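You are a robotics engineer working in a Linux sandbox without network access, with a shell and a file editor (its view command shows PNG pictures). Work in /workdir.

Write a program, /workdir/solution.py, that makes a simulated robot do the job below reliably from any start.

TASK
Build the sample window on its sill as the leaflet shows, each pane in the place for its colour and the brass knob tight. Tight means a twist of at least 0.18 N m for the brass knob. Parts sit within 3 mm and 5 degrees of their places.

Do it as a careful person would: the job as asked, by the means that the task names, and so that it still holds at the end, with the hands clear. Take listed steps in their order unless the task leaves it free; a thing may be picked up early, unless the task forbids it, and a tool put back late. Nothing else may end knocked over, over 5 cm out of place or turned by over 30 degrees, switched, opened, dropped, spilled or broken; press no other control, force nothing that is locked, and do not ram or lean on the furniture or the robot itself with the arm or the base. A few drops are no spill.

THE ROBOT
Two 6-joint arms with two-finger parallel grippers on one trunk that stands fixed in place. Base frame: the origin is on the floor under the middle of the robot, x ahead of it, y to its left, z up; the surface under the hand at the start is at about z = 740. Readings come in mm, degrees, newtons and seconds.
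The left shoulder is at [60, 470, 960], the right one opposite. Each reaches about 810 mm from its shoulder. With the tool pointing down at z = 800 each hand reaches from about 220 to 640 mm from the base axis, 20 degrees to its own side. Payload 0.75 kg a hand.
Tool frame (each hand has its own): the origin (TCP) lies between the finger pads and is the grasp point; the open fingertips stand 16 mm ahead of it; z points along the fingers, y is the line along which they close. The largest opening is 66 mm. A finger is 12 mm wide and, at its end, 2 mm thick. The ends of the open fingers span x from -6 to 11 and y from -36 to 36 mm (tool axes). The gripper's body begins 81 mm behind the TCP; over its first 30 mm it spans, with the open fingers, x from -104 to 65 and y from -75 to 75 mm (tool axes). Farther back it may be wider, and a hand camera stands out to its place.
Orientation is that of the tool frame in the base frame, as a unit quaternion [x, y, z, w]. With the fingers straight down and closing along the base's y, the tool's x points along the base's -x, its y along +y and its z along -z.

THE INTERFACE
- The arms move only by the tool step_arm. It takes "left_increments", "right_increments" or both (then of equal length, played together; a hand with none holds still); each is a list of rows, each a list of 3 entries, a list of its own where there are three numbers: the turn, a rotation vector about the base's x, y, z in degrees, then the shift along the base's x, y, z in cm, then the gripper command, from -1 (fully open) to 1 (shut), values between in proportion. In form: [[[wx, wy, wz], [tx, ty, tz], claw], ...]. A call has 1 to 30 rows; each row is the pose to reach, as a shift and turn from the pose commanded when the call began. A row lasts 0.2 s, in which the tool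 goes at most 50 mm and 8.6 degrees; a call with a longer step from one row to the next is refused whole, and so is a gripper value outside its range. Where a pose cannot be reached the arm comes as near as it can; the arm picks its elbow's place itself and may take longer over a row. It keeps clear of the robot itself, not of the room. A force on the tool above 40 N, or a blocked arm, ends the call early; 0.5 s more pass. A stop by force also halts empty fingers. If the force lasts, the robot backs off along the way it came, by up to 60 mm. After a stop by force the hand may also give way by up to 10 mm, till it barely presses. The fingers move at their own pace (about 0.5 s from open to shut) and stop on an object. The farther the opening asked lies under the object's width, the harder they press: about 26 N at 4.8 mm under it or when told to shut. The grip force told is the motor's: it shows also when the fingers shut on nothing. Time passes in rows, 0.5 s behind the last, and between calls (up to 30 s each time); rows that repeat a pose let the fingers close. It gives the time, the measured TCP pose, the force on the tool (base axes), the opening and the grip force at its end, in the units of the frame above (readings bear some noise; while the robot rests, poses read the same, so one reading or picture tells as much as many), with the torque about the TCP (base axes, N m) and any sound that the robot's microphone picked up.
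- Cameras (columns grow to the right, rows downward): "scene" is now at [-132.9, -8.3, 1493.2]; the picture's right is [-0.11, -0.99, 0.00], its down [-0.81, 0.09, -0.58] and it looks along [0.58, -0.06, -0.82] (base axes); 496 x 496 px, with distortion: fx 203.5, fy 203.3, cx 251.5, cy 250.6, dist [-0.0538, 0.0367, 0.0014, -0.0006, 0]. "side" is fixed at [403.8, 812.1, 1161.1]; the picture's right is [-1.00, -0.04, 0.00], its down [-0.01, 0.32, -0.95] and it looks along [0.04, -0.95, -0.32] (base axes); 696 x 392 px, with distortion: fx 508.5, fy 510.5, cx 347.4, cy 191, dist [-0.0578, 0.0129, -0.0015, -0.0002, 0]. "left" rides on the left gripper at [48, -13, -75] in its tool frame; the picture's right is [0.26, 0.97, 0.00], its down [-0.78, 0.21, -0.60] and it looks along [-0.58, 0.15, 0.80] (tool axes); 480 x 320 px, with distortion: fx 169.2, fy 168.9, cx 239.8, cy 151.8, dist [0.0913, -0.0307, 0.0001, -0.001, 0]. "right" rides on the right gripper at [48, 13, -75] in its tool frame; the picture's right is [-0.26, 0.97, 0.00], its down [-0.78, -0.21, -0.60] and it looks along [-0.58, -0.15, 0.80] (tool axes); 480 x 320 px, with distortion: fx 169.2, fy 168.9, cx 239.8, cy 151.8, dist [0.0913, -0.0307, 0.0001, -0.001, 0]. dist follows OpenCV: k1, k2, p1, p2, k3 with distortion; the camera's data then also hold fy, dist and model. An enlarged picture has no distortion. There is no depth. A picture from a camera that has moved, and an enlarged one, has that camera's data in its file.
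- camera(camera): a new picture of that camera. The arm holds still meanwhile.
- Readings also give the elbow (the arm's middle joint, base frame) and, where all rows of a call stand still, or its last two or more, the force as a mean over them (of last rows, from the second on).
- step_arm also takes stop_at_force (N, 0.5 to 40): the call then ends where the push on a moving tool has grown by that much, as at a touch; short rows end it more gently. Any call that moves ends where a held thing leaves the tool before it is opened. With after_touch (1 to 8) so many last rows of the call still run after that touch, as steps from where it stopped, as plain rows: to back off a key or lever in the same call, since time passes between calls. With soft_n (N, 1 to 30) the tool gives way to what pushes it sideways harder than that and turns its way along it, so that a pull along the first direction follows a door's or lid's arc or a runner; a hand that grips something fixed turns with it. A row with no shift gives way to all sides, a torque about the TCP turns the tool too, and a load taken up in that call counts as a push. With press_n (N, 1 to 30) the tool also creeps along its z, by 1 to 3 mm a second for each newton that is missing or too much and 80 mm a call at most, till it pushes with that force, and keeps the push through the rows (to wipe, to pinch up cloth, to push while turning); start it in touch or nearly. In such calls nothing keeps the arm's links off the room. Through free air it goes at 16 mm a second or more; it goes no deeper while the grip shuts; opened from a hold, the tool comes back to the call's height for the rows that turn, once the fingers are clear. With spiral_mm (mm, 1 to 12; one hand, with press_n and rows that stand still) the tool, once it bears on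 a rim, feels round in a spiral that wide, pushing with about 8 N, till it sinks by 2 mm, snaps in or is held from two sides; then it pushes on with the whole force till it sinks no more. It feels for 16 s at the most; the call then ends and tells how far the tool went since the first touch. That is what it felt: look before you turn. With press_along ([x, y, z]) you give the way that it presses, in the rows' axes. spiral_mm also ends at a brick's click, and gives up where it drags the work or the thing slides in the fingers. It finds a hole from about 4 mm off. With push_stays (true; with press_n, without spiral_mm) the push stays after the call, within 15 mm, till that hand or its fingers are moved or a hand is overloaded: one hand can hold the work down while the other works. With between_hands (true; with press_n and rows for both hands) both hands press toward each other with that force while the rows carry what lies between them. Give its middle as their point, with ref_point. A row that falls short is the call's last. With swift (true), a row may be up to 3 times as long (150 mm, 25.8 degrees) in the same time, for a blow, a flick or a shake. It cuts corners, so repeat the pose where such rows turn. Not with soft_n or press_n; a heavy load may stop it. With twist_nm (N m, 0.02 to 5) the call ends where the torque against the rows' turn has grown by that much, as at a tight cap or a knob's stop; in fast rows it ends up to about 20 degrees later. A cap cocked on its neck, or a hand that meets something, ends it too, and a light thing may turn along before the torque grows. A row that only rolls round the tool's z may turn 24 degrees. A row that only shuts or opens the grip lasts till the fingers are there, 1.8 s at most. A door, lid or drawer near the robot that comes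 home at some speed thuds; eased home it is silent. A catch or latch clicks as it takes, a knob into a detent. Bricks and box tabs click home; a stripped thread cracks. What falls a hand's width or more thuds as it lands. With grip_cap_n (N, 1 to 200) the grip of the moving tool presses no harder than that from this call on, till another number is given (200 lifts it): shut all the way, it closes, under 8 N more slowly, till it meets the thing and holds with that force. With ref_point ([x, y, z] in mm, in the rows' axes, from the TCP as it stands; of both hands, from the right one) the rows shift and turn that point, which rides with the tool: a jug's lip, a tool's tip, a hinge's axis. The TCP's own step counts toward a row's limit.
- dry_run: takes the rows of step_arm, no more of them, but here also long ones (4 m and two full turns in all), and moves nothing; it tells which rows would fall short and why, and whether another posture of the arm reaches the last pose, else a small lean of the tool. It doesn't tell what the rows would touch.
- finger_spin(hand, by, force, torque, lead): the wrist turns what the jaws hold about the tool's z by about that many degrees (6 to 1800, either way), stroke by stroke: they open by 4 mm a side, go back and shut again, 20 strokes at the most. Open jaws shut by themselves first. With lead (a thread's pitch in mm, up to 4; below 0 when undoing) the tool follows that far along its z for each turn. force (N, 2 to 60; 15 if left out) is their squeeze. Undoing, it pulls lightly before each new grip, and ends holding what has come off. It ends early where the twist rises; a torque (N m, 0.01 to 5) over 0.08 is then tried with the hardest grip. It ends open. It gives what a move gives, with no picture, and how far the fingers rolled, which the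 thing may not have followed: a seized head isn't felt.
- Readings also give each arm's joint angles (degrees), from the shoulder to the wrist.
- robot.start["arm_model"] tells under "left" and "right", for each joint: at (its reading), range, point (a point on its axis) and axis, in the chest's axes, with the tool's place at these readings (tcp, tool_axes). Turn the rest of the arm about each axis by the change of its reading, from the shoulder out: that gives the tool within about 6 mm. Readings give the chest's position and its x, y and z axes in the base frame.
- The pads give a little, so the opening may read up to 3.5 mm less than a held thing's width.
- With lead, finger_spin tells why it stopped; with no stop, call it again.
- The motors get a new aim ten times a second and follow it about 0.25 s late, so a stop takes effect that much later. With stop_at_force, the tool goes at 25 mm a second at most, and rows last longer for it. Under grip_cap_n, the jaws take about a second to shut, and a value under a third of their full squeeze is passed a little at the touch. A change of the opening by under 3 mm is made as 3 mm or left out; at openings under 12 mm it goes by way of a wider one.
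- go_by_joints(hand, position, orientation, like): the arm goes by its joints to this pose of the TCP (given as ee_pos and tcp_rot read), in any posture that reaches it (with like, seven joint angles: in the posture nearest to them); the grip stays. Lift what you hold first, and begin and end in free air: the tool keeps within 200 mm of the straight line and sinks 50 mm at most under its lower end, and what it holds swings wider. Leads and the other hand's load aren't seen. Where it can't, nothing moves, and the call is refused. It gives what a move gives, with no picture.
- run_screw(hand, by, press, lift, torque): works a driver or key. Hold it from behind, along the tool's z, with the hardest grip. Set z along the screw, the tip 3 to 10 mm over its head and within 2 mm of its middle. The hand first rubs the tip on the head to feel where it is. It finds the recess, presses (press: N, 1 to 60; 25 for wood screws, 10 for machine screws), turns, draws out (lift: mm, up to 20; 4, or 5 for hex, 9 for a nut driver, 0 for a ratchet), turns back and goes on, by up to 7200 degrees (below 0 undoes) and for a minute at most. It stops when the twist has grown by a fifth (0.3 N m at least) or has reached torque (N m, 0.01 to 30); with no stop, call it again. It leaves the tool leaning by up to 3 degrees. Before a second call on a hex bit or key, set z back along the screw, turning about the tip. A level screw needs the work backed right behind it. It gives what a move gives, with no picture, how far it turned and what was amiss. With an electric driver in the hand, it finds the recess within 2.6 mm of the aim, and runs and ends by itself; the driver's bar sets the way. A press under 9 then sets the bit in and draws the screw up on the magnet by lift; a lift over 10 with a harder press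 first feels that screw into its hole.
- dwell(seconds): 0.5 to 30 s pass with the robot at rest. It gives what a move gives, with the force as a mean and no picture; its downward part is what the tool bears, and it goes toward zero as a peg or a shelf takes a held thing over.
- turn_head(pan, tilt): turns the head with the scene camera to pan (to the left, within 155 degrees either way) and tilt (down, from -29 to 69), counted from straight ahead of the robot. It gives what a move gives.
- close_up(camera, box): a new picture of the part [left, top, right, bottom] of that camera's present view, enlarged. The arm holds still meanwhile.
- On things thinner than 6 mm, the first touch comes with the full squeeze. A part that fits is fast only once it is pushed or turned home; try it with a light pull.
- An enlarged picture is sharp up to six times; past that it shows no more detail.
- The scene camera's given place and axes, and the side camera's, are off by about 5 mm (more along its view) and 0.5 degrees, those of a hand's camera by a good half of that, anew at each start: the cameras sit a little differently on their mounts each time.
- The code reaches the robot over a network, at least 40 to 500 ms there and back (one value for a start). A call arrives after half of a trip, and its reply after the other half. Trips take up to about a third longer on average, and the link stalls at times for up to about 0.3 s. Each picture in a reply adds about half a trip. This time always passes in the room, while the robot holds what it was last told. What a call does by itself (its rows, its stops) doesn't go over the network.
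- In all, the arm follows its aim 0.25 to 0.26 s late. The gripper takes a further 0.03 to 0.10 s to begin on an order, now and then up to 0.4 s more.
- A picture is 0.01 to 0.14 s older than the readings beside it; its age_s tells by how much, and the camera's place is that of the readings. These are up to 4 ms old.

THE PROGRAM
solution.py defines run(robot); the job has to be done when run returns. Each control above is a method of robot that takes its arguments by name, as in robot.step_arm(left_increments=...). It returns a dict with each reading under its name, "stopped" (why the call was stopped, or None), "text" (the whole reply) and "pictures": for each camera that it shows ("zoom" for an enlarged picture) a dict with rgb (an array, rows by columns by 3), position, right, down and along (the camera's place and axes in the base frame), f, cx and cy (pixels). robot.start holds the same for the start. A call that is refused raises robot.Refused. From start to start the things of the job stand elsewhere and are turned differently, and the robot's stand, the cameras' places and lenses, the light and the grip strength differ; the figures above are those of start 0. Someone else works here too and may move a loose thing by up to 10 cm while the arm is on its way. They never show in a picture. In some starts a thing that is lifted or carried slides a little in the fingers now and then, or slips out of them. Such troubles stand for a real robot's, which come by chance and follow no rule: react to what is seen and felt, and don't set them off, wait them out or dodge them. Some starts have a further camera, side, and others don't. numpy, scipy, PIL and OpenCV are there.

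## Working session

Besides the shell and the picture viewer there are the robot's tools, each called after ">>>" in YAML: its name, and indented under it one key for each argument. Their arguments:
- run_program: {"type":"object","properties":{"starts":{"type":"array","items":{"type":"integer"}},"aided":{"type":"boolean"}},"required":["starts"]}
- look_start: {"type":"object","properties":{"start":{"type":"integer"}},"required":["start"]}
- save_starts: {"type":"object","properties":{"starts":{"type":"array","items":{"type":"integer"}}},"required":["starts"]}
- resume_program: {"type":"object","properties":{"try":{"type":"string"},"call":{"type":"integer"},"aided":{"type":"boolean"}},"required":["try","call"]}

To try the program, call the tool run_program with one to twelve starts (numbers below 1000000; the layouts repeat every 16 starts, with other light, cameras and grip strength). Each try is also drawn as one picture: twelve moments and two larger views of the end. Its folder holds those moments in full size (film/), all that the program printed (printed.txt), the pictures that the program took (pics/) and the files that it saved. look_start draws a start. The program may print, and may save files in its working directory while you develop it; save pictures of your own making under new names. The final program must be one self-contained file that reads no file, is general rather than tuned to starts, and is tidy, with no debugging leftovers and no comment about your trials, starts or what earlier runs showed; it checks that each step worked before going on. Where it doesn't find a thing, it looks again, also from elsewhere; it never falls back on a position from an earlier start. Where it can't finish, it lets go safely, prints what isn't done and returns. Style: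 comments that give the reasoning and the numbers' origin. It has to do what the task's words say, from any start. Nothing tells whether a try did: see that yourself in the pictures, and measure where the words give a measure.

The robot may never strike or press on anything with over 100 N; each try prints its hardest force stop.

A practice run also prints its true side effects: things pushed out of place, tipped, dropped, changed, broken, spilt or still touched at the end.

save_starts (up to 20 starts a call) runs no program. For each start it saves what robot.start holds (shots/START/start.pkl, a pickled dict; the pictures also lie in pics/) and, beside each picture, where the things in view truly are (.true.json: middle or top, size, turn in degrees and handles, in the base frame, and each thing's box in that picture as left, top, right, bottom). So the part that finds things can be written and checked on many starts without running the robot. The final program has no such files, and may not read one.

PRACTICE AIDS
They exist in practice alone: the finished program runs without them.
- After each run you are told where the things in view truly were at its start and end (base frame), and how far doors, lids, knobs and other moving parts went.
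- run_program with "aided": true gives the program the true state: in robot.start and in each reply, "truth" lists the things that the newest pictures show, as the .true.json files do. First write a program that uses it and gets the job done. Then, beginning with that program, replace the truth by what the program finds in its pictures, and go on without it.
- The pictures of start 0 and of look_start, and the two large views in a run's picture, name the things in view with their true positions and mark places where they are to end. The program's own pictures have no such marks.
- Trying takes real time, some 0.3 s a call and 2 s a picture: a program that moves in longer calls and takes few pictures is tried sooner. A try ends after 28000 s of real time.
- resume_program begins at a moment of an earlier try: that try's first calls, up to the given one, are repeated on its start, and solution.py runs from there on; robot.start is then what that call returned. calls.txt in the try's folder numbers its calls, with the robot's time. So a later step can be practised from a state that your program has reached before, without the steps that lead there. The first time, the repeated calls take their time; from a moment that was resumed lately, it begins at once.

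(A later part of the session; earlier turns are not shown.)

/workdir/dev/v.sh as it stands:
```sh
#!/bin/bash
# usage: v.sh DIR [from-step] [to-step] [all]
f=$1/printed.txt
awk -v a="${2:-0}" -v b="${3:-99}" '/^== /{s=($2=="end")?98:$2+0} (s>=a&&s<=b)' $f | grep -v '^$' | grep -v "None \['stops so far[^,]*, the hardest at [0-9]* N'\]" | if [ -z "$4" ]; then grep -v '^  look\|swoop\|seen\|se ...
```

```bash
cd /workdir; ls runs/031_start72 | grep -v look | head -40; W=220 dev/v.sh runs/031_start72 18 99 | head -150
```

```text
calls.txt
film
film.png
log.pkl
pics
printed.txt
solution.py
state_00.pkl
state_01.pkl
state_02.pkl
state_03.pkl
state_04.pkl
state_05.pkl
state_06.pkl
state_07.pkl
state_08.pkl
state_09.pkl
state_10.pkl
state_11.pkl
state_12.pkl
state_13.pkl
state_14.pkl
state_15.pkl
state_16.pkl
state_17.pkl
state_18.pkl
state_end.pkl
== 18 (call 901, 1458 s)
strokes R w27 at(0,16) tilt 50 az 0 camdn 105.0
   idle [ 0.27 -0.03  0.27  0.39]
   stroke turns 0.29 height 5.9 grip 20 [ 0.13  0.1  -0.02  0.02] 0
   stroke turns 0.58 height 5.6 grip 20 [ 0.08  0.02  0.02 -0.  ] 0
   stroke turns 0.87 height 5.3 grip 20 [ 0.07  0.09  0.01 -0.04] 0
   stroke turns 1.17 height 5.2 grip 20 [ 0.1   0.07  0.02 -0.01] 0
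   stroke turns 1.46 height 4.9 grip 20 [ 0.07  0.09  0.02 -0.04] 0
   stroke turns 1.75 height 4.6 grip 20 [ 0.1   0.06 -0.01  0.01] 0
   stroke turns 2.04 height 4.2 grip 20 [ 0.11  0.07 -0.   -0.05] 0
   stroke turns 2.33 height 3.9 grip 20 [ 0.03  0.09  0.01 -0.08] 0
   stroke turns 2.62 height 3.7 grip 20 [ 0.06  0.05 -0.02 -0.04] 0
   stroke turns 2.92 height 3.4 grip 20 [ 0.1   0.07  0.01 -0.01] 0
   stroke turns 3.21 height 3.0 grip 20 [0.12 0.09 0.08 0.  ] 0
   stroke turns 3.50 height 2.9 grip 20 [ 0.04  0.07  0.03 -0.05] 0
   stroke turns 3.79 height 2.6 grip 20 [ 0.07  0.1   0.02 -0.08] 0
   stroke turns 4.08 height 2.3 grip 19 [ 0.1   0.04  0.06 -0.01] 0
   stroke turns 4.37 height 2.0 grip 20 [ 0.06  0.07  0.03 -0.02] 0
   stroke turns 4.67 height 1.7 grip 21 [ 0.08  0.1  -0.03 -0.06] 0
   stroke turns 4.96 height 1.3 grip 20 [ 0.05  0.05  0.06 -0.  ] 0
   stroke turns 5.25 height 1.2 grip 20 [ 0.16  0.07 -0.04  0.02] 0
   stroke turns 5.54 height 0.9 grip 20 [ 0.09  0.06 -0.01 -0.03] 0
   stroke turns 5.83 height 0.5 grip 20 [0.14 0.04 0.03 0.02] 0
   stroke turns 6.13 height 0.1 grip 21 [0.08 0.05 0.19 0.14] 0
   stroke turns 6.42 height 0.0 grip 20 [0.1  0.19 0.06 0.12] 0
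   stroke turns 6.71 height 0.0 grip 20 [ 0.1   0.01  0.08 -0.08] 0
   stroke turns 6.78 height -0.0 grip 20 [0.28 0.17] 1
   stroke turns 7.07 height 0.0 grip 20 [ 0.18 -0.02  0.06  0.06] 0
   stroke turns 7.15 height 0.1 grip 20 [0.23 0.15] 1
   stroke turns 7.44 height -0.0 grip 20 [0.18 0.   0.1  0.01] 0
   stroke turns 7.73 height 0.2 grip 20 [ 0.12  0.    0.21 -0.01] 0
   stroke turns 7.80 height 0.1 grip 20 [0.27 0.21] 1
   stroke turns 7.88 height 0.1 grip 20 [0.27 0.2 ] 2
   stroke turns 7.95 height 0.1 grip 20 [0.28 0.19] 3
   stroke turns 8.24 height 0.0 grip 20 [0.16 0.13 0.17 0.06] 0
   stroke turns 8.53 height 0.2 grip 20 [0.2 0.1 0.2 0.1] 0
   stroke turns 8.60 height 0.3 grip 20 [0.2  0.18] 1
   stroke turns 8.68 height 0.2 grip 20 [0.25 0.14] 2
   stroke turns 8.97 height 0.2 grip 20 [ 0.17  0.17  0.04 -0.04] 0
   stroke turns 9.04 height 0.2 grip 20 [0.22 0.16] 1
   stroke turns 9.33 height 0.2 grip 20 [0.2  0.1  0.05 0.17] 0
   stroke turns 9.41 height 0.4 grip 20 [0.22 0.19] 1
   stroke turns 9.70 height 0.3 grip 20 [0.05 0.15 0.14 0.14] 0
   stroke turns 9.99 height 0.2 grip 20 [ 0.16  0.1   0.13 -0.02] 0
   stroke turns 10.28 height 0.2 grip 20 [ 0.14  0.14  0.14 -0.06] 0
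   stroke turns 10.35 height 0.2 grip 20 [0.24 0.12] 1
   stroke turns 10.65 height 0.3 grip 20 [ 0.2   0.08  0.14 -0.01] 0
   stroke turns 10.94 height 0.2 grip 20 [ 0.23  0.05  0.11 -0.03] 0
   stroke turns 11.23 height 0.3 grip 20 [0.17 0.09 0.17 0.13] 0
   stroke turns 11.52 height 0.2 grip 20 [ 0.13  0.05  0.14 -0.03] 0
   stroke turns 11.59 height 0.2 grip 20 [0.27 0.15] 1
   stroke turns 11.89 height 0.2 grip 20 [0.22 0.09 0.2  0.18] 0
   stroke turns 12.18 height 0.2 grip 20 [0.14 0.05 0.2  0.02] 0
   knob height 0.2498680122055248 twist 0.0
SETBACK the knob is not surely tight
strokes R w27 at(0,16) tilt 50 az 0 camdn 105.0
   idle [ 0.31 -0.02  0.29  0.44]
   stroke turns 0.29 height 0.3 grip 20 [ 0.08  0.07  0.07 -0.08] 0
   stroke turns 0.44 height 0.2 grip 20 [0.14 0.05 0.24] 0
   stroke turns 0.73 height 0.1 grip 19 [ 0.17 -0.03  0.03 -0.05] 0
   stroke turns 1.02 height 0.2 grip 20 [ 0.18  0.01  0.12 -0.02] 0
   stroke turns 1.09 height 0.3 grip 20 [0.24 0.1 ] 1
   SHIFTED sill 0.67 0.84 [ 0.84 -1.19  0.    0.01  0.01 -0.36]
   stroke turns 1.17 height 0.4 grip 20 [0.19 0.14] 2
   stroke turns 1.24 height 0.4 grip 20 [0.16 0.11] 3
   stroke turns 1.31 height 0.4 grip 20 [0.17 0.11] 4
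   stroke turns 1.39 height 0.4 grip 20 [0.23 0.12] 5
   stroke turns 1.46 height 0.3 grip 20 [0.18 0.09] 6
   knob height 0.25760247811558656 twist 0.15426945489768898
SETBACK the knob is not surely tight
strokes R w27 at(0,16) tilt 50 az 0 camdn 105.0
   idle [0.29 0.   0.25 0.41]
   stroke turns 0.29 height 0.2 grip 20 [ 0.11  0.01  0.12 -0.07] 0
   stroke turns 0.58 height 0.1 grip 20 [ 0.13 -0.03  0.12 -0.03] 0
   stroke turns 0.87 height 0.1 grip 20 [ 0.07 -0.07  0.12 -0.05] 0
   stroke turns 1.17 height 0.0 grip 20 [ 0.14 -0.    0.08 -0.  ] 0
   stroke turns 1.24 height 0.1 grip 20 [0.17 0.07] 1
   stroke turns 1.39 height 0.1 grip 20 [0.06 0.04 0.32] 0
   stroke turns 1.68 height -0.0 grip 20 [ 0.1  -0.06  0.16 -0.08] 0
   stroke turns 1.97 height -0.0 grip 20 [ 0.11 -0.04  0.16 -0.06] 0
   stroke turns 2.26 height -0.0 grip 19 [ 0.1  -0.04  0.13 -0.  ] 0
   stroke turns 2.41 height -0.0 grip 20 [0.06 0.1  0.22] 0
   stroke turns 2.55 height 0.1 grip 20 [0.12 0.08 0.25] 0
   stroke turns 2.62 height 0.0 grip 19 [0.07 0.22] 1
   stroke turns 2.70 height 0.0 grip 19 [0.12 0.16] 2
   stroke turns 2.84 height 0.1 grip 20 [0.1  0.12 0.25] 0
   stroke turns 2.92 height 0.1 grip 20 [0.04 0.19] 1
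   stroke turns 2.99 height 0.1 grip 20 [0.14 0.1 ] 2
   stroke turns 3.14 height 0.1 grip 20 [0.11 0.08 0.26] 0
   stroke turns 3.21 height 0.0 grip 20 [0.13 0.18] 1
   stroke turns 3.28 height 0.0 grip 20 [0.15 0.13] 2
   stroke turns 3.43 height 0.2 grip 20 [0.05 0.14 0.25] 0
   stroke turns 3.50 height 0.0 grip 20 [0.1  0.16] 1
   stroke turns 3.57 height 0.0 grip 20 [0.11 0.13] 2
   stroke turns 3.72 height 0.0 grip 20 [0.08 0.09 0.19] 0
   stroke turns 3.79 height -0.0 grip 20 [0.09 0.17] 1
   stroke turns 3.94 height 0.0 grip 20 [0.09 0.07 0.24] 0
   stroke turns 4.23 height 0.0 grip 20 [ 0.07 -0.05  0.18  0.07] 0
   stroke turns 4.30 height 0.0 grip 20 [0.08 0.19] 1
   stroke turns 4.59 height -0.0 grip 20 [ 0.08 -0.03  0.16 -0.  ] 0
   stroke turns 4.67 height -0.0 grip 20 [0.1  0.19] 1
   stroke turns 4.74 height 0.0 grip 20 [0.11 0.13] 2
   stroke turns 4.89 height 0.2 grip 20 [0.1  0.1  0.26] 0
   stroke turns 4.96 height -0.0 grip 20 [0.11 0.19] 1
   stroke turns 5.03 height -0.0 grip 20 [0.05 0.23] 2
   stroke turns 5.10 height -0.0 grip 20 [0.1  0.21] 3
   stroke turns 5.18 height 0.1 grip 20 [0.11 0.2 ] 4
   stroke turns 5.25 height -0.0 grip 20 [0.12 0.2 ] 5
   stroke turns 5.32 height -0.1 grip 20 [0.12 0.26] 6
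   knob height -0.016607939474511113 twist 0.15807198124555996
SETBACK the knob is not surely tight
   MOVED pane block 0.511539925196045 [ 0.25  0.16 -0.14  0.05  0.08 -0.05]
strokes R w27 at(0,16) tilt 50 az 0 camdn 105.0
   idle [0.3  0.01 0.26 0.43]
   stroke turns 0.07 height 0.0 grip 20 [0.15 0.24] 1
   stroke turns 0.15 height 0.0 grip 20 [0.07 0.18] 2
   stroke turns 0.22 height -0.0 grip 20 [0.06 0.22] 3
   stroke turns 0.29 height -0.1 grip 20 [0.06 0.2 ] 4
   stroke turns 0.36 height -0.1 grip 20 [0.09 0.22] 5
   stroke turns 0.44 height -0.0 grip 20 [0.11 0.21] 6
   knob height 0.02881846397156096 twist 0.15142305364282413
SETBACK the knob is not surely tight
strokes R w27 at(0,16) tilt 50 az 0 camdn 105.0
   idle [ 0.31 -0.01  0.28  0.4 ]
   stroke turns 0.07 height 0.0 grip 20 [0.19 0.17] 1
   stroke turns 0.15 height -0.1 grip 20 [0.07 0.19] 2
   stroke turns 0.22 height -0.2 grip 20 [0.12 0.23] 3
   stroke turns 0.29 height -0.2 grip 20 [0.09 0.22] 4
   stroke turns 0.36 height -0.1 grip 20 [0.13 0.21] 5
   stroke turns 0.44 height -0.1 grip 20 [0.09 0.24] 6
   knob height -0.15509185354073907 twist 0.1627081296030905
SETBACK the knob is not surely tight
strokes R w27 at(0,16) tilt 50 az 0 camdn 105.0
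   idle [ 0.32 -0.    0.26  0.42]
   stroke turns 0.07 height -0.2 grip 20 [0.06 0.25] 1
   stroke turns 0.15 height -0.2 grip 20 [0.1  0.25] 2
   stroke turns 0.22 height -0.1 grip 20 [0.09 0.15] 3
   stroke turns 0.29 height -0.2 grip 20 [0.14 0.24] 4
   stroke turns 0.36 height -0.1 grip 20 [0.06 0.28] 5
   stroke turns 0.44 height -0.2 grip 20 [0.09 0.28] 6
   knob height -0.19179733795192533 twist 0.16726780102289815
SETBACK the knob is not surely tight
strokes R w27 at(0,16) tilt 50 az 0 camdn 105.0
   idle [ 0.32 -0.02  0.3   0.41]
   stroke turns 0.07 height -0.2 grip 20 [0.06 0.29] 1
   stroke turns 0.15 height -0.3 grip 20 [0.05 0.26] 2
   stroke turns 0.22 height -0.3 grip 20 [0.04 0.27] 3
   stroke turns 0.29 height -0.3 grip 20 [0.1  0.33] 4
   stroke turns 0.36 height -0.3 grip 20 [0.05 0.26] 5
   stroke turns 0.44 height -0.3 grip 20 [0.08 0.35] 6
```

```bash
cd /workdir; W=220 dev/v.sh runs/031_start64 18 99 all | grep -v "^  look" | tail -60;  W=220 dev/v.sh runs/031_start64 18 99 all | tail -5; W=220 dev/v.sh runs/031_start65 18 99 all | head -30; cat /tmp/rp.txt | grep -i -B1 -A3 "fail" | head -60
```

```text
   stroke turns 6.54 height -0.1 grip 30 [ 0.23 -0.12  0.37  0.25] 0
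   stroke turns 6.66 height -0.3 grip 31 [ 0.18 -0.04  0.4 ] 0
   stroke turns 6.84 height -0.2 grip 31 [ 0.12 -0.18  0.38  0.31] 0
   stroke turns 6.91 height -0.2 grip 31 [0.25 0.07] 1
   stroke turns 7.09 height -0.3 grip 31 [ 0.15 -0.22  0.31  0.28] 0
   stroke turns 7.15 height -0.2 grip 31 [0.23 0.04] 1
   stroke turns 7.21 height -0.3 grip 31 [0.25 0.06] 2
   stroke turns 7.27 height -0.2 grip 31 [ 0.25 -0.02] 3
   stroke turns 7.33 height -0.2 grip 31 [0.21 0.09] 4
   stroke turns 7.52 height -0.2 grip 32 [ 0.23 -0.05  0.3   0.32] 0
   stroke turns 7.58 height -0.2 grip 31 [0.22 0.05] 1
   stroke turns 7.76 height -0.3 grip 31 [ 0.27 -0.07  0.27  0.3 ] 0
   stroke turns 7.82 height -0.1 grip 31 [0.22 0.22] 1
   stroke turns 7.94 height -0.2 grip 31 [ 0.2  -0.03  0.34] 0
   stroke turns 8.01 height -0.1 grip 31 [0.2  0.16] 1
   stroke turns 8.07 height -0.2 grip 31 [0.13 0.13] 2
   stroke turns 8.13 height -0.1 grip 31 [0.18 0.17] 3
   stroke turns 8.19 height -0.2 grip 31 [0.09 0.14] 4
   stroke turns 8.25 height -0.3 grip 32 [0.25 0.13] 5
   stroke turns 8.31 height -0.2 grip 31 [0.25 0.16] 6
   knob height -0.15531883746837138 twist 0.16585392552277445
SETBACK the knob is not surely tight
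   search sill 3.3 0.31
   search pane block 6.8 0.32
   MOVED pane block 0.5698704092104057 [ 0.12 -1.47 -0.13  0.06  0.12 -0.14]
   search post block 6.7 0.28
strokes R w27 at(0,16) tilt 50 az 0 camdn 110.0
   idle [0.3  0.18 0.16 0.28 0.45]
   stroke turns 0.06 height -0.2 grip 31 [0.17 0.1 ] 1
   stroke turns 0.12 height -0.3 grip 31 [0.18 0.07] 2
   stroke turns 0.18 height -0.3 grip 31 [0.37 0.11] 3
   stroke turns 0.24 height -0.2 grip 32 [0.38 0.11] 4
   stroke turns 0.37 height -0.3 grip 31 [0.19 0.02 0.23] 0
   stroke turns 0.43 height -0.2 grip 31 [0.14 0.1 ] 1
   SHIFTED sill 0.69 0.82 [ 1.48 -0.81 -0.01  0.03 -0.04 -0.17]
   stroke turns 0.49 height 0.0 grip 31 [0.25 0.27] 2
   stroke turns 0.61 height -0.0 grip 31 [0.1  0.03 0.24] 0
   stroke turns 0.73 height 0.0 grip 31 [0.09 0.06 0.25] 0
   stroke turns 0.79 height -0.1 grip 30 [0.31 0.07] 1
   stroke turns 0.86 height -0.1 grip 31 [0.29 0.03] 2
   stroke turns 0.92 height -0.2 grip 30 [0.29 0.13] 3
   stroke turns 1.04 height -0.3 grip 31 [0.05 0.03 0.24] 0
   stroke turns 1.10 height -0.1 grip 31 [0.2  0.32] 1
   stroke turns 1.22 height -0.2 grip 32 [0.03 0.07 0.23] 0
   stroke turns 1.28 height -0.3 grip 31 [0.23 0.35] 1
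   stroke turns 1.34 height -0.2 grip 31 [0.24 0.26] 2
   stroke turns 1.41 height -0.3 grip 31 [0.23 0.17] 3
   stroke turns 1.47 height -0.2 grip 32 [0.16 0.12] 4
   stroke turns 1.65 height -0.3 grip 31 [-0.01 -0.03  0.23  0.29] 0
   stroke turns 1.83 height -0.2 grip 31 [0.02 0.01 0.2  0.24] 0
   stroke turns 2.02 height -0.2 grip 31 [ 0.03 -0.06  0.17  0.28] 0
   stroke turns 2.08 height -0.3 grip 31 [0.13 0.28] 1
   stroke turns 2.14 height -0.3 grip 31 [0.18 0.32] 2
   stroke turns 2.20 height -0.3 grip 31 [0.18 0.27] 3
   stroke turns 2.26 height -0.3 grip 30 [0.2  0.23] 4
   stroke turns 2.32 height -0.3 grip 31 [0.19 0.33] 5
   stroke turns 2.38 height -0.2 grip 31 [0.12 0.34] 6
   knob height -0.2000173294313754 twist 0.2318631141165668
== end (call 1653, 2963 s)
UNDONE ['the knob is not in its place']
  look 440 (#1653) 0.5s s r r far stile 42 0.81, first bar 76 0.91, green 10 0.77, knob 153 0.61, mullion 51 0.89, near stile 59 0.63, post block 70 0.94, rail 717 0.87, right 101 0.92, second bar 70 0.86, sill 1243 0.83
   knob height -0.2000173294313754 twist 0.2318631141165668
== end (call 1653, 2963 s)
  look 441 (#1657) 0.8s s s s far stile 95 0.90, first bar 182 0.92, green 20 0.91, knob 96 0.58, mullion 153 0.89, near stile 125 0.84, pane block 92 0.88, post block 77 0.38, rail 532 0.82, second bar 167 0.90, sill 17
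UNDONE ['the knob is not in its place']
== 18 (call 806, 1262 s)
strokes R w27 at(0,16) tilt 40 az 0 camdn 160.00000000000003
  look 340 (#811) 0.7s s r r far stile 138 0.72, first bar 119 0.85, frosted 1 0.89, knob 136 0.54, mullion 68 0.85, near stile 66 0.91, pane block 3 0.85, post block 27 0.91, rail 893 0.88, right 51 0.91, second bar 67 
  look 341 (#811) 0.5s s r r far stile 138 0.78, first bar 119 0.86, frosted 1 0.90, knob 137 0.52, mullion 68 0.81, near stile 66 0.91, pane block 3 0.85, post block 28 0.91, rail 900 0.89, right 53 0.90, second bar 67 
SETBACK the right arm cannot reach there
  look 342 (#818) 0.1s s s s far stile 27 0.93, first bar 42 0.91, knob 31 0.46, mullion 27 0.92, near stile 55 0.88, pane block 255 0.60, post block 175 0.87, rail 188 0.89, second bar 59 0.90, sill 622 0.81
   search sill 3.3 0.32
  look 343 (#818) 0.3s s s s far stile 27 0.93, first bar 42 0.91, knob 31 0.45, mullion 27 0.91, near stile 55 0.87, pane block 255 0.60, post block 173 0.87, rail 188 0.89, second bar 59 0.90, sill 622 0.81
  look 344 (#818) 0.1s s s s far stile 27 0.93, first bar 42 0.91, knob 31 0.47, mullion 27 0.92, near stile 55 0.88, pane block 255 0.60, post block 175 0.87, rail 188 0.89, second bar 59 0.90, sill 622 0.81
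   search pane block 6.8 0.32
  look 345 (#818) 0.2s s s s far stile 27 0.93, first bar 42 0.91, knob 31 0.47, mullion 27 0.92, near stile 55 0.88, pane block 255 0.55, post block 175 0.87, rail 188 0.89, second bar 59 0.90, sill 622 0.81
  look 346 (#818) 0.1s s s s far stile 27 0.93, first bar 42 0.91, knob 31 0.47, mullion 27 0.92, near stile 55 0.88, pane block 255 0.60, post block 175 0.87, rail 188 0.89, second bar 59 0.90, sill 622 0.81
   search post block 6.7 0.31
  look 347 (#818) 0.2s s s s far stile 27 0.93, first bar 42 0.91, knob 31 0.47, mullion 27 0.92, near stile 55 0.88, pane block 255 0.60, post block 175 0.87, rail 188 0.89, second bar 59 0.90, sill 622 0.81
strokes R w27 at(0,16) tilt 40 az 0 camdn 160.00000000000003
SETBACK the right arm has no free way
  look 348 (#824) 0.1s s s s far stile 27 0.93, first bar 42 0.92, knob 31 0.46, mullion 27 0.92, near stile 55 0.88, pane block 255 0.59, post block 175 0.85, rail 188 0.89, second bar 59 0.90, sill 622 0.81
   search sill 3.7 0.31
  look 349 (#824) 0.3s s s s far stile 27 0.93, first bar 42 0.93, knob 30 0.44, mullion 27 0.91, near stile 55 0.86, pane block 255 0.59, post block 173 0.86, rail 188 0.89, second bar 59 0.89, sill 621 0.81
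  look 350 (#824) 0.1s s s s far stile 27 0.94, first bar 42 0.92, knob 31 0.48, mullion 27 0.92, near stile 55 0.88, pane block 255 0.59, post block 175 0.86, rail 188 0.89, second bar 59 0.90, sill 622 0.81
   search pane block 6.6 0.32
  look 351 (#824) 0.2s s s s far stile 27 0.94, first bar 42 0.92, knob 31 0.48, mullion 27 0.92, near stile 55 0.88, pane block 253 0.51, post block 175 0.86, rail 188 0.89, second bar 59 0.90, sill 622 0.81
  look 352 (#824) 0.1s s s s far stile 27 0.94, first bar 42 0.92, knob 31 0.43, mullion 27 0.92, near stile 55 0.88, pane block 255 0.59, post block 175 0.86, rail 188 0.89, second bar 59 0.90, sill 622 0.80
   search post block 6.8 0.31
  look 353 (#824) 0.2s s s s far stile 27 0.94, first bar 42 0.92, knob 31 0.43, mullion 27 0.92, near stile 55 0.88, pane block 255 0.59, post block 175 0.88, rail 188 0.89, second bar 59 0.90, sill 622 0.80
strokes R w27 at(0,16) tilt 40 az 0 camdn 160.00000000000003
SETBACK the right arm has no free way
  look 354 (#830) 0.1s s s s far stile 27 0.94, first bar 42 0.90, knob 31 0.46, mullion 27 0.92, near stile 55 0.89, pane block 255 0.60, post block 175 0.88, rail 188 0.89, second bar 59 0.90, sill 622 0.80
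   search sill 3.5 0.32
  look 355 (#830) 0.2s s s s far stile 27 0.93, first bar 42 0.90, knob 30 0.48, mullion 27 0.91, near stile 55 0.88, pane block 255 0.60, post block 173 0.88, rail 187 0.88, second bar 59 0.89, sill 620 0.81
```

```bash
cd /workdir; grep -l twist_nm dev/*.py runs/*/solution.py 2>/dev/null; for d in runs/03[01]*; do echo $d; grep -m1 "^strokes" $d/printed.txt; grep -m1 "  idle" $d/printed.txt; grep "stroke turns" $d/printed.txt | awk '$5<2.2' | head -22; done; cat dev/t_k5.py; tail -70 /tmp/rp.txt | cut -c1-200
```

```text
dev/calls.py
dev/t_k.py
dev/t_k4.py
runs/020_start0/solution.py
runs/021_start0/solution.py
runs/024_start0/solution.py
runs/025_start32/solution.py
runs/025_start33/solution.py
runs/025_start34/solution.py
runs/025_start35/solution.py
runs/026_start34/solution.py
runs/027_start36/solution.py
runs/027_start37/solution.py
runs/027_start38/solution.py
runs/027_start39/solution.py
runs/027_start40/solution.py
runs/027_start41/solution.py
runs/027_start42/solution.py
runs/027_start43/solution.py
runs/028_start42/solution.py
runs/030_start60
runs/030_start61
strokes L w27 at(0,16) tilt 45 az 0 camdn 165.0
   idle [0.41 0.32 0.22 0.14 0.29 0.41 0.19]
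   stroke turns 4.32 height 1.9 grip 22 [ 0.07  0.09  0.02 -0.02  0.02  0.    0.22]
   stroke turns 4.71 height 1.4 grip 22 [ 0.05  0.1   0.07  0.04  0.04 -0.01  0.23]
   stroke turns 5.11 height 1.0 grip 22 [ 0.06  0.1   0.08  0.03  0.04 -0.06  0.2 ]
   stroke turns 5.17 height 0.6 grip 22 [0.05 0.21]
   stroke turns 5.17 height 0.5 grip 22 [0.25]
   stroke turns 5.17 height 0.4 grip 22 [0.18]
   stroke turns 5.17 height 0.4 grip 22 [0.14]
   stroke turns 5.17 height 0.5 grip 22 [0.18]
   stroke turns 5.17 height 0.3 grip 22 [0.21]
   stroke turns 5.17 height 0.5 grip 22 [0.17]
   stroke turns 5.17 height 0.4 grip 22 [0.18]
   stroke turns 5.17 height 0.4 grip 21 [0.19]
runs/030_start62
strokes L w27 at(0,16) tilt 5 az 180 camup 330.0
   idle [0.04 0.09 0.09 0.07 0.07 0.04 0.01 0.02 0.04 0.07 0.07 0.07 0.05 0.06]
   stroke turns 4.58 height 1.7 grip 33 [ 0.01 -0.05 -0.01  0.01 -0.05  0.01  0.08  0.09  0.09  0.07  0.08  0.06  0.01  0.02]
   stroke turns 5.50 height 1.0 grip 33 [ 0.04 -0.01 -0.02 -0.01 -0.01 -0.04  0.04  0.03  0.07  0.05  0.1   0.06  0.05  0.05]
   stroke turns 5.96 height 0.2 grip 33 [ 0.03 -0.03  0.01  0.02  0.    0.02  0.08  0.17]
   stroke turns 5.96 height -0.2 grip 33 [0.31]
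   stroke turns 5.96 height -0.0 grip 34 [0.27]
   stroke turns 5.96 height -0.1 grip 33 [0.26]
   stroke turns 5.96 height -0.4 grip 33 [0.23]
   stroke turns 5.96 height -0.5 grip 33 [0.26]
   stroke turns 5.96 height -0.5 grip 33 [0.22]
   stroke turns 5.96 height -0.3 grip 33 [0.24]
   stroke turns 5.96 height -0.2 grip 33 [0.27]
runs/030_start63
strokes R w27 at(0,16) tilt 50 az 0 camdn 75.00000000000001
   idle [0.16 0.18 0.37]
   stroke turns 4.79 height 1.8 grip 32 [-0.06 -0.01 -0.08]
   stroke turns 5.00 height 1.8 grip 32 [-0.02  0.01  0.01]
   stroke turns 5.21 height 1.4 grip 31 [-0.11  0.03 -0.02]
   stroke turns 5.42 height 1.2 grip 32 [0.04 0.05 0.02]
   stroke turns 5.62 height 1.1 grip 32 [ 0.02 -0.21 -0.03]
   stroke turns 5.83 height 1.1 grip 32 [0.02 0.03 0.03]
   stroke turns 6.04 height 0.9 grip 32 [0.04 0.01 0.07]
   stroke turns 6.11 height 0.7 grip 32 [0.07 0.36]
   stroke turns 6.18 height 0.6 grip 33 [-0.07  0.33]
   stroke turns 6.18 height 0.6 grip 32 [0.16]
   stroke turns 6.25 height 0.6 grip 32 [-0.06  0.44]
   stroke turns 6.25 height 0.6 grip 32 [0.17]
   stroke turns 6.32 height 0.6 grip 32 [-0.1   0.35]
   stroke turns 6.32 height 0.5 grip 32 [0.22]
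   stroke turns 6.39 height 0.5 grip 32 [-0.04  0.24]
   stroke turns 6.46 height 0.6 grip 33 [0.02 0.3 ]
   stroke turns 6.46 height 0.5 grip 32 [0.18]
   stroke turns 6.53 height 0.6 grip 32 [-0.02  0.28]
   stroke turns 6.53 height 0.6 grip 32 [0.15]
   stroke turns 6.53 height 0.7 grip 32 [0.2]
   stroke turns 6.53 height 0.7 grip 32 [0.2]
   stroke turns 6.53 height 0.7 grip 32 [0.26]
runs/031_start64
strokes R w27 at(0,16) tilt 50 az 0 camdn 110.0
   idle [0.34 0.21 0.08 0.26 0.4 ]
   stroke turns 3.97 height 1.5 grip 31 [-0.03  0.03  0.1   0.08 -0.01] 0
   stroke turns 4.28 height 1.7 grip 31 [0.01 0.06 0.16 0.05 0.07] 0
   stroke turns 4.58 height 1.5 grip 31 [-0.    0.   -0.02  0.12  0.13] 0
   stroke turns 4.89 height 1.2 grip 31 [ 0.05 -0.04  0.09  0.04 -0.01] 0
   stroke turns 5.19 height 0.9 grip 31 [ 0.01 -0.01  0.07 -0.04 -0.04] 0
   stroke turns 5.50 height 0.5 grip 31 [0.   0.04 0.09 0.1  0.  ] 0
   stroke turns 5.81 height 0.2 grip 31 [0.03 0.04 0.05 0.06 0.01] 0
   stroke turns 6.11 height 0.0 grip 31 [-0.   -0.01  0.16  0.17  0.16] 0
   stroke turns 6.17 height -0.2 grip 31 [0.18 0.28] 1
   stroke turns 6.23 height -0.2 grip 31 [0.16 0.17] 2
   stroke turns 6.36 height -0.1 grip 31 [-0.05 -0.07  0.5 ] 0
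   stroke turns 6.54 height -0.1 grip 30 [ 0.23 -0.12  0.37  0.25] 0
   stroke turns 6.66 height -0.3 grip 31 [ 0.18 -0.04  0.4 ] 0
   stroke turns 6.84 height -0.2 grip 31 [ 0.12 -0.18  0.38  0.31] 0
   stroke turns 6.91 height -0.2 grip 31 [0.25 0.07] 1
   stroke turns 7.09 height -0.3 grip 31 [ 0.15 -0.22  0.31  0.28] 0
   stroke turns 7.15 height -0.2 grip 31 [0.23 0.04] 1
   stroke turns 7.21 height -0.3 grip 31 [0.25 0.06] 2
   stroke turns 7.27 height -0.2 grip 31 [ 0.25 -0.02] 3
   stroke turns 7.33 height -0.2 grip 31 [0.21 0.09] 4
   stroke turns 7.52 height -0.2 grip 32 [ 0.23 -0.05  0.3   0.32] 0
   stroke turns 7.58 height -0.2 grip 31 [0.22 0.05] 1
runs/031_start65
strokes R w27 at(0,16) tilt 40 az 0 camdn 160.00000000000003
runs/031_start72
strokes R w27 at(0,16) tilt 50 az 0 camdn 105.0
   idle [ 0.27 -0.03  0.27  0.39]
   stroke turns 4.37 height 2.0 grip 20 [ 0.06  0.07  0.03 -0.02] 0
   stroke turns 4.67 height 1.7 grip 21 [ 0.08  0.1  -0.03 -0.06] 0
   stroke turns 4.96 height 1.3 grip 20 [ 0.05  0.05  0.06 -0.  ] 0
   stroke turns 5.25 height 1.2 grip 20 [ 0.16  0.07 -0.04  0.02] 0
   stroke turns 5.54 height 0.9 grip 20 [ 0.09  0.06 -0.01 -0.03] 0
   stroke turns 5.83 height 0.5 grip 20 [0.14 0.04 0.03 0.02] 0
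   stroke turns 6.13 height 0.1 grip 21 [0.08 0.05 0.19 0.14] 0
   stroke turns 6.42 height 0.0 grip 20 [0.1  0.19 0.06 0.12] 0
   stroke turns 6.71 height 0.0 grip 20 [ 0.1   0.01  0.08 -0.08] 0
   stroke turns 6.78 height -0.0 grip 20 [0.28 0.17] 1
   stroke turns 7.07 height 0.0 grip 20 [ 0.18 -0.02  0.06  0.06] 0
   stroke turns 7.15 height 0.1 grip 20 [0.23 0.15] 1
   stroke turns 7.44 height -0.0 grip 20 [0.18 0.   0.1  0.01] 0
   stroke turns 7.73 height 0.2 grip 20 [ 0.12  0.    0.21 -0.01] 0
   stroke turns 7.80 height 0.1 grip 20 [0.27 0.21] 1
   stroke turns 7.88 height 0.1 grip 20 [0.27 0.2 ] 2
   stroke turns 7.95 height 0.1 grip 20 [0.28 0.19] 3
   stroke turns 8.24 height 0.0 grip 20 [0.16 0.13 0.17 0.06] 0
   stroke turns 8.53 height 0.2 grip 20 [0.2 0.1 0.2 0.1] 0
   stroke turns 8.60 height 0.3 grip 20 [0.2  0.18] 1
   stroke turns 8.68 height 0.2 grip 20 [0.25 0.14] 2
   stroke turns 8.97 height 0.2 grip 20 [ 0.17  0.17  0.04 -0.04] 0
runs/031_start76
strokes L w27 at(0,16) tilt 50 az 0 camdn 90.0
   idle [ 0.24 -0.05  0.29  0.42]
   stroke turns 4.25 height 2.1 grip 24 [0.03 0.14 0.07 0.06] 0
   stroke turns 4.50 height 1.6 grip 24 [0.06 0.06 0.06 0.07] 0
   stroke turns 4.75 height 1.6 grip 24 [0.04 0.12 0.04 0.07] 0
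   stroke turns 5.00 height 1.2 grip 24 [0.06 0.04 0.02 0.08] 0
   stroke turns 5.25 height 1.1 grip 24 [0.11 0.1  0.06 0.07] 0
   stroke turns 5.50 height 0.8 grip 24 [0.05 0.07 0.02 0.04] 0
   stroke turns 5.75 height 0.4 grip 24 [0.05 0.04 0.05 0.06] 0
   stroke turns 6.00 height -0.1 grip 24 [0.06 0.07 0.07 0.12] 0
   stroke turns 6.06 height -0.2 grip 23 [0.25 0.32] 1
   stroke turns 6.12 height -0.4 grip 24 [0.28 0.33] 2
   stroke turns 6.19 height -0.4 grip 24 [0.25 0.4 ] 3
   stroke turns 6.25 height -0.7 grip 24 [0.28 0.48] 4
   stroke turns 6.31 height -0.5 grip 25 [0.29 0.42] 5
   stroke turns 6.38 height -0.6 grip 24 [0.28 0.38] 6
import traceback
def run(robot):
    tap = Tap(robot); TAP[0] = tap
    try:
        job = load_state(tap, STATE); w = job.world; rig = job.rig; P = job.planner
        stud = lambda h=0: apply(w.pose('mullion'), (0, 0, RAIL_TOP + h))
        hand, grip, first, last = P.strokes(stud()); print(desc(hand, grip, np.eye(4)), first / DEG, last / DEG)
        mid = first - 130 * DEG
        tool = lambda h, sink=0: frame(stud(-sink)) @ turn('z', mid - h * DEG) @ grip.pose
        def yaw():
            t = [x for x in rig.reply.get('truth', []) if 'knob' in x['name']]
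            return t[0]['yaw'] if t else None
        def cap(n): rig.read(tap.step_arm(**{hand + '_increments': [[[0, 0, 0], [0, 0, 0], rig.claw[hand]]]}, grip_cap_n=n))
        def arc(a, b, step=3): return [w.readings_for(hand, tool(h)) for h in np.linspace(a, b, int(abs(a - b) / step) + 1)[1:]]
        def regrip(a, b):
            rig.grip(hand, 40, 4); rig.glide(hand, arc(a, b, 6)); rig.reach(hand, tool(b), [(0, 0, PAD)], 1.2); rig.grip(hand, 0, 8)
        rig.grip(hand, 44, 3); job.go(hand, backed(tool(0), BACK)); w.absorb(job.watch(hand, 'knob'))
        for back in BACK, 22, 0: rig.reach(hand, backed(tool(0), back), [(0, 0, PAD)], 3)
        print('yaw', yaw(), [x for x in rig.reply.get('truth', []) if 'knob' in x['name']])
        aims = rig.leads(hand, arc(0, 90, 3))[0]; out = []
        for a in aims: rig.play(hand, [a, a]); out.append(rig.twist(hand, stud()))
        print('idle', np.array(out), np.mean(out[2:])); at = 90
        for n in 200, 20, 12, 26:
            cap(200); regrip(at, 100); rig.glide(hand, arc(100, 30), False); print('undone to', yaw())
            cap(n); regrip(30, 0); print('CAP', n, rig.reply[hand + '_gripper_force'], w.opening[hand])
            for k, a in enumerate(rig.leads(hand, arc(0, 120, 3))[0]):
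                rig.play(hand, [a, a]); print('   ', 3 * k + 3, yaw(), '%.2f' % rig.twist(hand, stud()))
            at = 120
            for k in range(5):
                regrip(at, 0); y = yaw(); out = []; aims = rig.leads(hand, arc(0, 48, 3))[0]
                for j in range(4): rig.play(hand, aims[4 * j:4 * j + 4]); out.append(rig.twist(hand, stud()))
                at = 48; print('  slip', y, '->', yaw(), np.array(out), rig.reply[hand + '_gripper_force'])
        cap(200); rig.grip(hand, 40, 3); rig.slide(hand, backed(w.pose(hand), 45))
    except Exception: traceback.print_exc(file=__import__('sys').stdout)
    dump(tap); print('\n' * 3000)
  far stile   2.4s c1.1  pick L w26 at(0,85) tilt 30 az -2 camdn | seat L w26 at(0,85) tilt 30 az 0 camdn fall 0 q3 72 q5 47
  near stile  2.3s c4.5  pick L w26 at(0,132) tilt 0 az -2 cam | pass(up 0.9) | seat R w26 at(0,60) tilt 60 az 0 camup fall 0 q3 76 q5 41
  bronze      1.3s c12.1  pick R w5 at(0,28) tilt 60 az 98 camup | seat R w5 at(0,28) tilt 60 az 90 camup fall 103 q3 34 q5 66
  frosted     2.3s c11.6  pick R w5 at(42,0) tilt 30 az 98 camup | pass(up 0.6) | seat L w5 at(0,28) tilt 40 az -90 camup fall 81 q3 34 q5 79
  second bar  7.0s c6.7  pick L w20 at(0,8) tilt 30 az 7 camup | seat L w20 at(0,8) tilt 30 az -90 camup fall 44 q3 28 q5 82
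  first bar   3.1s c12.8  pick R w20 at(-34,8) tilt 45 az 63 camdn | seat R w20 at(-34,8) tilt 45 az 90 camdn fall 70 q3 35 q5 70
  green       1.2s c6.7  pick R w5 at(0,28) tilt 60 az 98 camup | seat R w5 at(0,28) tilt 60 az 90 camup fall 22 q3 34 q5 66
  blue        2.1s c6.8  pick R w5 at(42,0) tilt 30 az 98 camup | pass(up 0.6) | seat L w5 at(0,28) tilt 40 az -90 camup fall 0 q3 34 q5 79
  rail        4.4s c10.3  pick R w28 at(40,4) tilt 40 az 89 camup | pass(up 1.0) | seat L w28 at(-40,-4) tilt 40 az -90 camup fall 0 q3 33 q5 76
  knob        7.2s c3.8  pick R w27 at(0,16) tilt 50 az -75 camdn | seat R w27 at(0,16) tilt 50 az 45 camdn fall 0 q3 43 q5 37
  push back R w0 at(0,8) tilt 5 az 8 camdn
  strokes ('L w27 at(0,16) tilt 50 az 0 camdn', 90)
[425, 40, 428, 327, -67, 467, -276, -63, 307, -10, -80, 237, -152, 97, 353, -391, -44, 379, 418]
layout 156 (np.int64(425), np.int64(40))
  mullion     3.8s c0.4  pick L w24 at(0,132) tilt 10 az 113 camup | seat L w24 at(0,132) tilt 10 az -90 camup fall 0 q3 54 q5 78
  far stile   3.7s c0.0  pick L w24 at(0,132) tilt 0 az 113 cam | seat L w24 at(0,132) tilt 0 az 90 cam fall 0 q3 77 q5 76
  near stile  3.2s c3.0  pick L w24 at(0,35) tilt 60 az -67 camup | pass(up 0.9) | seat R w24 at(0,132) tilt 10 az 90 camup fall 0 q3 68 q5 72
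  bronze      3.5s c3.7  pick R w5 at(0,28) tilt 10 az 117 camup | seat R w5 at(0,28) tilt 10 az 90 camup fall 23 q3 33 q5 93
  frosted     7.0s c7.0  pick R w5 at(42,28) tilt 60 az 117 camdn | pass(up 0.7) | seat L w5 at(0,28) tilt 10 az -90 camup fall 23 q3 64 q5 81
  second bar 27.7s c7.3  pick R w20 at(0,8) tilt 40 az -44 camup | seat R w20 at(0,8) tilt 40 az 90 camup fall 58 q3 40 q5 58
  first bar  14.0s c2.4  pick R w23 at(0,8) tilt 16 az 147 camup | seat R w20 at(0,8) tilt 10 az 90 camup fall 2 q3 45 q5 82
  green       3.4s c1.3  pick R w5 at(0,28) tilt 20 az -63 camup | seat R w5 at(0,28) tilt 20 az 90 camup fall 0 q3 52 q5 77
  blue        3.5s c4.7  pick R w5 at(-21,28) tilt 40 az -63 camdn | seat R w5 at(-21,28) tilt 40 az 90 camdn fall 2 q3 42 q5 62
  rail        6.5s c1.7  pick L w28 at(0,4) tilt 20 az -80 camup | seat L w28 at(0,4) tilt 20 az -90 camup fall 0 q3 61 q5 71
  knob       12.4s c1.1  pick L w27 at(0,16) tilt 15 az 75 camdn | seat L w27 at(0,16) tilt 15 az -45 camdn fall 0 q3 61 q5 71
  strokes ('L w27 at(0,16) tilt 45 az 0 camdn', 165)
[475, -10, 382, 302, -99, 458, -304, -88, 344, -52, -97, 353, -427, 11, 287, -1, -109, 306, 203]
layout 157 (np.int64(475), np.int64(-10))
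  mullion     4.0s c1.3  pick L w24 at(0,132) tilt 30 az 81 camup | seat L w24 at(0,132) tilt 30 az -90 camup fall 0 q3 45 q5 67
  near stile  3.5s c0.2  pick L w26 at(0,132) tilt 10 az 171 camup | seat L w26 at(0,132) tilt 10 az 0 camup fall 0 q3 62 q5 74
  far stile   2.9s c3.0  pick L w26 at(0,60) tilt 60 az -9 camup | pass(up 0.9) | seat R w26 at(0,132) tilt 10 az 0 camup fall 0 q3 67 q5 72
  bronze      3.1s c3.7  pick R w5 at(0,28) tilt 10 az 92 camup | seat R w5 at(0,28) tilt 10 az 90 camup fall 23 q3 32 q5 94
  frosted     4.9s c8.4  pick R w5 at(42,0) tilt 50 az 92 camup | pass(up 0.9) | seat L w5 at(0,28) tilt 20 az -90 camup fall 47 q3 43 q5 82
  second bar 13.8s c2.3  pick L w20 at(0,8) tilt 10 az -109 camup | seat L w20 at(0,8) tilt 10 az -90 camup fall 2 q3 36 q5 87
  first bar   7.0s c1.9  pick R w20 at(0,8) tilt 10 az -169 camup | seat R w20 at(0,8) tilt 10 az 90 camup fall 2 q3 45 q5 83
  green       2.8s c1.3  pick R w5 at(0,28) tilt 20 az 92 camup | seat R w5 at(0,28) tilt 20 az 90 camup fall 0 q3 50 q5 80
  blue        2.6s c4.3  pick R w5 at(0,28) tilt 40 az 92 camup | seat R w5 at(0,28) tilt 40 az 90 camup fall 14 q3 31 q5 70
  rail        5.6s c2.8  pick R w28 at(0,4) tilt 30 az 83 camdn | seat R w28 at(0,4) tilt 30 az 90 camdn fall 0 q3 47 q5 70
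  knob       10.4s c1.8  pick L w27 at(0,16) tilt 30 az 15 camdn | seat L w27 at(0,16) tilt 30 az -45 camdn fall 0 q3 55 q5 56
  strokes ('R w27 at(0,16) tilt 45 az 0 camdn', 125)
[575, 40, 620, 337, -104, 612, -264, -65, 450, 92, -84, 479, -390, -117, 399, -183, 114, 372, 73]
layout 158 (np.int64(575), np.int64(40))
  mullion     1.4s c3.9  pick L w26 at(0,132) tilt 40 az -14 camdn | seat L w26 at(0,132) tilt 40 az 0 camdn fall 0 q3 39 q5 63
  far stile   2.6s c0.9  pick L w26 at(0,85) tilt 30 az -14 camdn | seat L w26 at(0,85) tilt 30 az 0 camdn fall 0 q3 72 q5 47
  near stile  2.4s c4.3  pick L w26 at(0,132) tilt 10 az 166 camup | pass(up 0.9) | seat R w26 at(0,85) tilt 60 az 0 camup fall 0 q3 76 q5 42
  bronze      1.2s c12.4  pick R w5 at(0,28) tilt 60 az -65 camup | seat R w5 at(0,28) tilt 60 az 90 camup fall 103 q3 34 q5 66
  frosted     0.2s c0.0  DARE4 NO ROUTE (0 picks)
  first bar  10.0s c9.9  pick R w20 at(34,8) tilt 40 az 63 camdn | pass(up 0.2) | seat L w20 at(0,-6) tilt 30 az -90 camup fall 58 q3 32 q5 79
  second bar  2.0s c10.0  pick R w20 at(-17,8) tilt 50 az 114 camdn | seat R w20 at(-17,8) tilt 50 az 90 camdn fall 64 q3 35 q5 67
  green       2.0s c3.2  pick R w5 at(0,28) tilt 0 az 115 cam | pass(up 0.8) | pass(up 0.8) | seat R w5 at(0,28) tilt 60 az 90 camup fall 22 q3 34 q5 66
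  blue        0.2s c0.0  DARE4 NO ROUTE (0 picks)
  rail        2.3s c7.9  pick L w28 at(-40,4) tilt 40 az -84 camup | seat L w28 at(-40,4) tilt 40 az -90 camup fall 0 q3 30 q5 77
  knob        8.0s c2.4  pick L w27 at(0,16) tilt 35 az 0 camdn | seat L w27 at(0,16) tilt 35 az -45 camdn fall 0 q3 45 q5 55
  strokes ('L w27 at(0,16) tilt 50 az 0 camdn', 90)
[525, 40, 557, 309, -101, 593, -300, -62, 412, 15, -88, 319, -38, -102, 646, 426, 175, 430, 246]
layout 159 (np.int64(525), np.int64(40))
  pull 5.4s pane block bronze R w5 at(0,28) tilt 0 az -62 cam [-35.19 -19.03  -0.  ] 40
  mullion     2.9s c1.6  pick L w24 at(0,132) tilt 30 az 79 camup | seat L w24 at(0,132) tilt 30 az -90 camup fall 0 q3 40 q5 72
  near stile  2.8s c0.3  pick L w26 at(0,110) tilt 10 az 169 camup | seat L w26 at(0,110) tilt 10 az 0 camup fall 0 q3 62 q5 71
  far stile   2.3s c4.1  pick L w26 at(0,60) tilt 60 az -11 camup | pass(up 1.0) | seat R w26 at(0,132) tilt 30 az 0 camup fall 0 q3 61 q5 60
  bronze      1.9s c8.3  pick R w5 at(0,28) tilt 40 az 118 camup | seat R w5 at(0,28) tilt 40 az 90 camup fall 81 q3 37 q5 72
  frosted     3.9s c9.6  pick R w5 at(-42,0) tilt 40 az -62 camup | pass(up 0.7) | seat L w5 at(0,28) tilt 30 az -90 camup fall 65 q3 50 q5 76
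  first bar  10.7s c3.1  pick L w20 at(0,8) tilt 10 az -102 camup | seat L w20 at(0,8) tilt 10 az -90 camup fall 2 q3 29 q5 92
  second bar  8.3s c10.4  pick L w20 at(0,8) tilt 20 az -5 camdn | rest [330. -20.] pick R w20 at(0,8) tilt 35 az 120 camdn | seat R w20 at(0,8) tilt 35 az 90 camdn fall 46 q3 39 q5 70
  green       1.8s c2.9  pick R w5 at(0,28) tilt 40 az -62 camup | seat R w5 at(0,28) tilt 40 az 90 camup fall 0 q3 37 q5 72
  blue        3.3s c6.2  pick R w5 at(-21,28) tilt 40 az -62 camdn | pass(up 1.0) | seat L w5 at(21,28) tilt 30 az -90 camup fall 6 q3 55 q5 75
  rail        3.5s c3.6  pick L w28 at(-20,4) tilt 30 az -88 camup | seat L w28 at(-20,4) tilt 30 az -90 camup fall 0 q3 41 q5 76
  knob        7.4s c1.8  pick L w27 at(0,16) tilt 30 az 30 camdn | seat L w27 at(0,16) tilt 30 az -45 camdn fall 0 q3 55 q5 56
  push back R w0 at(0,8) tilt 5 az 28 camdn
  strokes ('L w27 at(0,16) tilt 50 az 0 camdn', 120)
```

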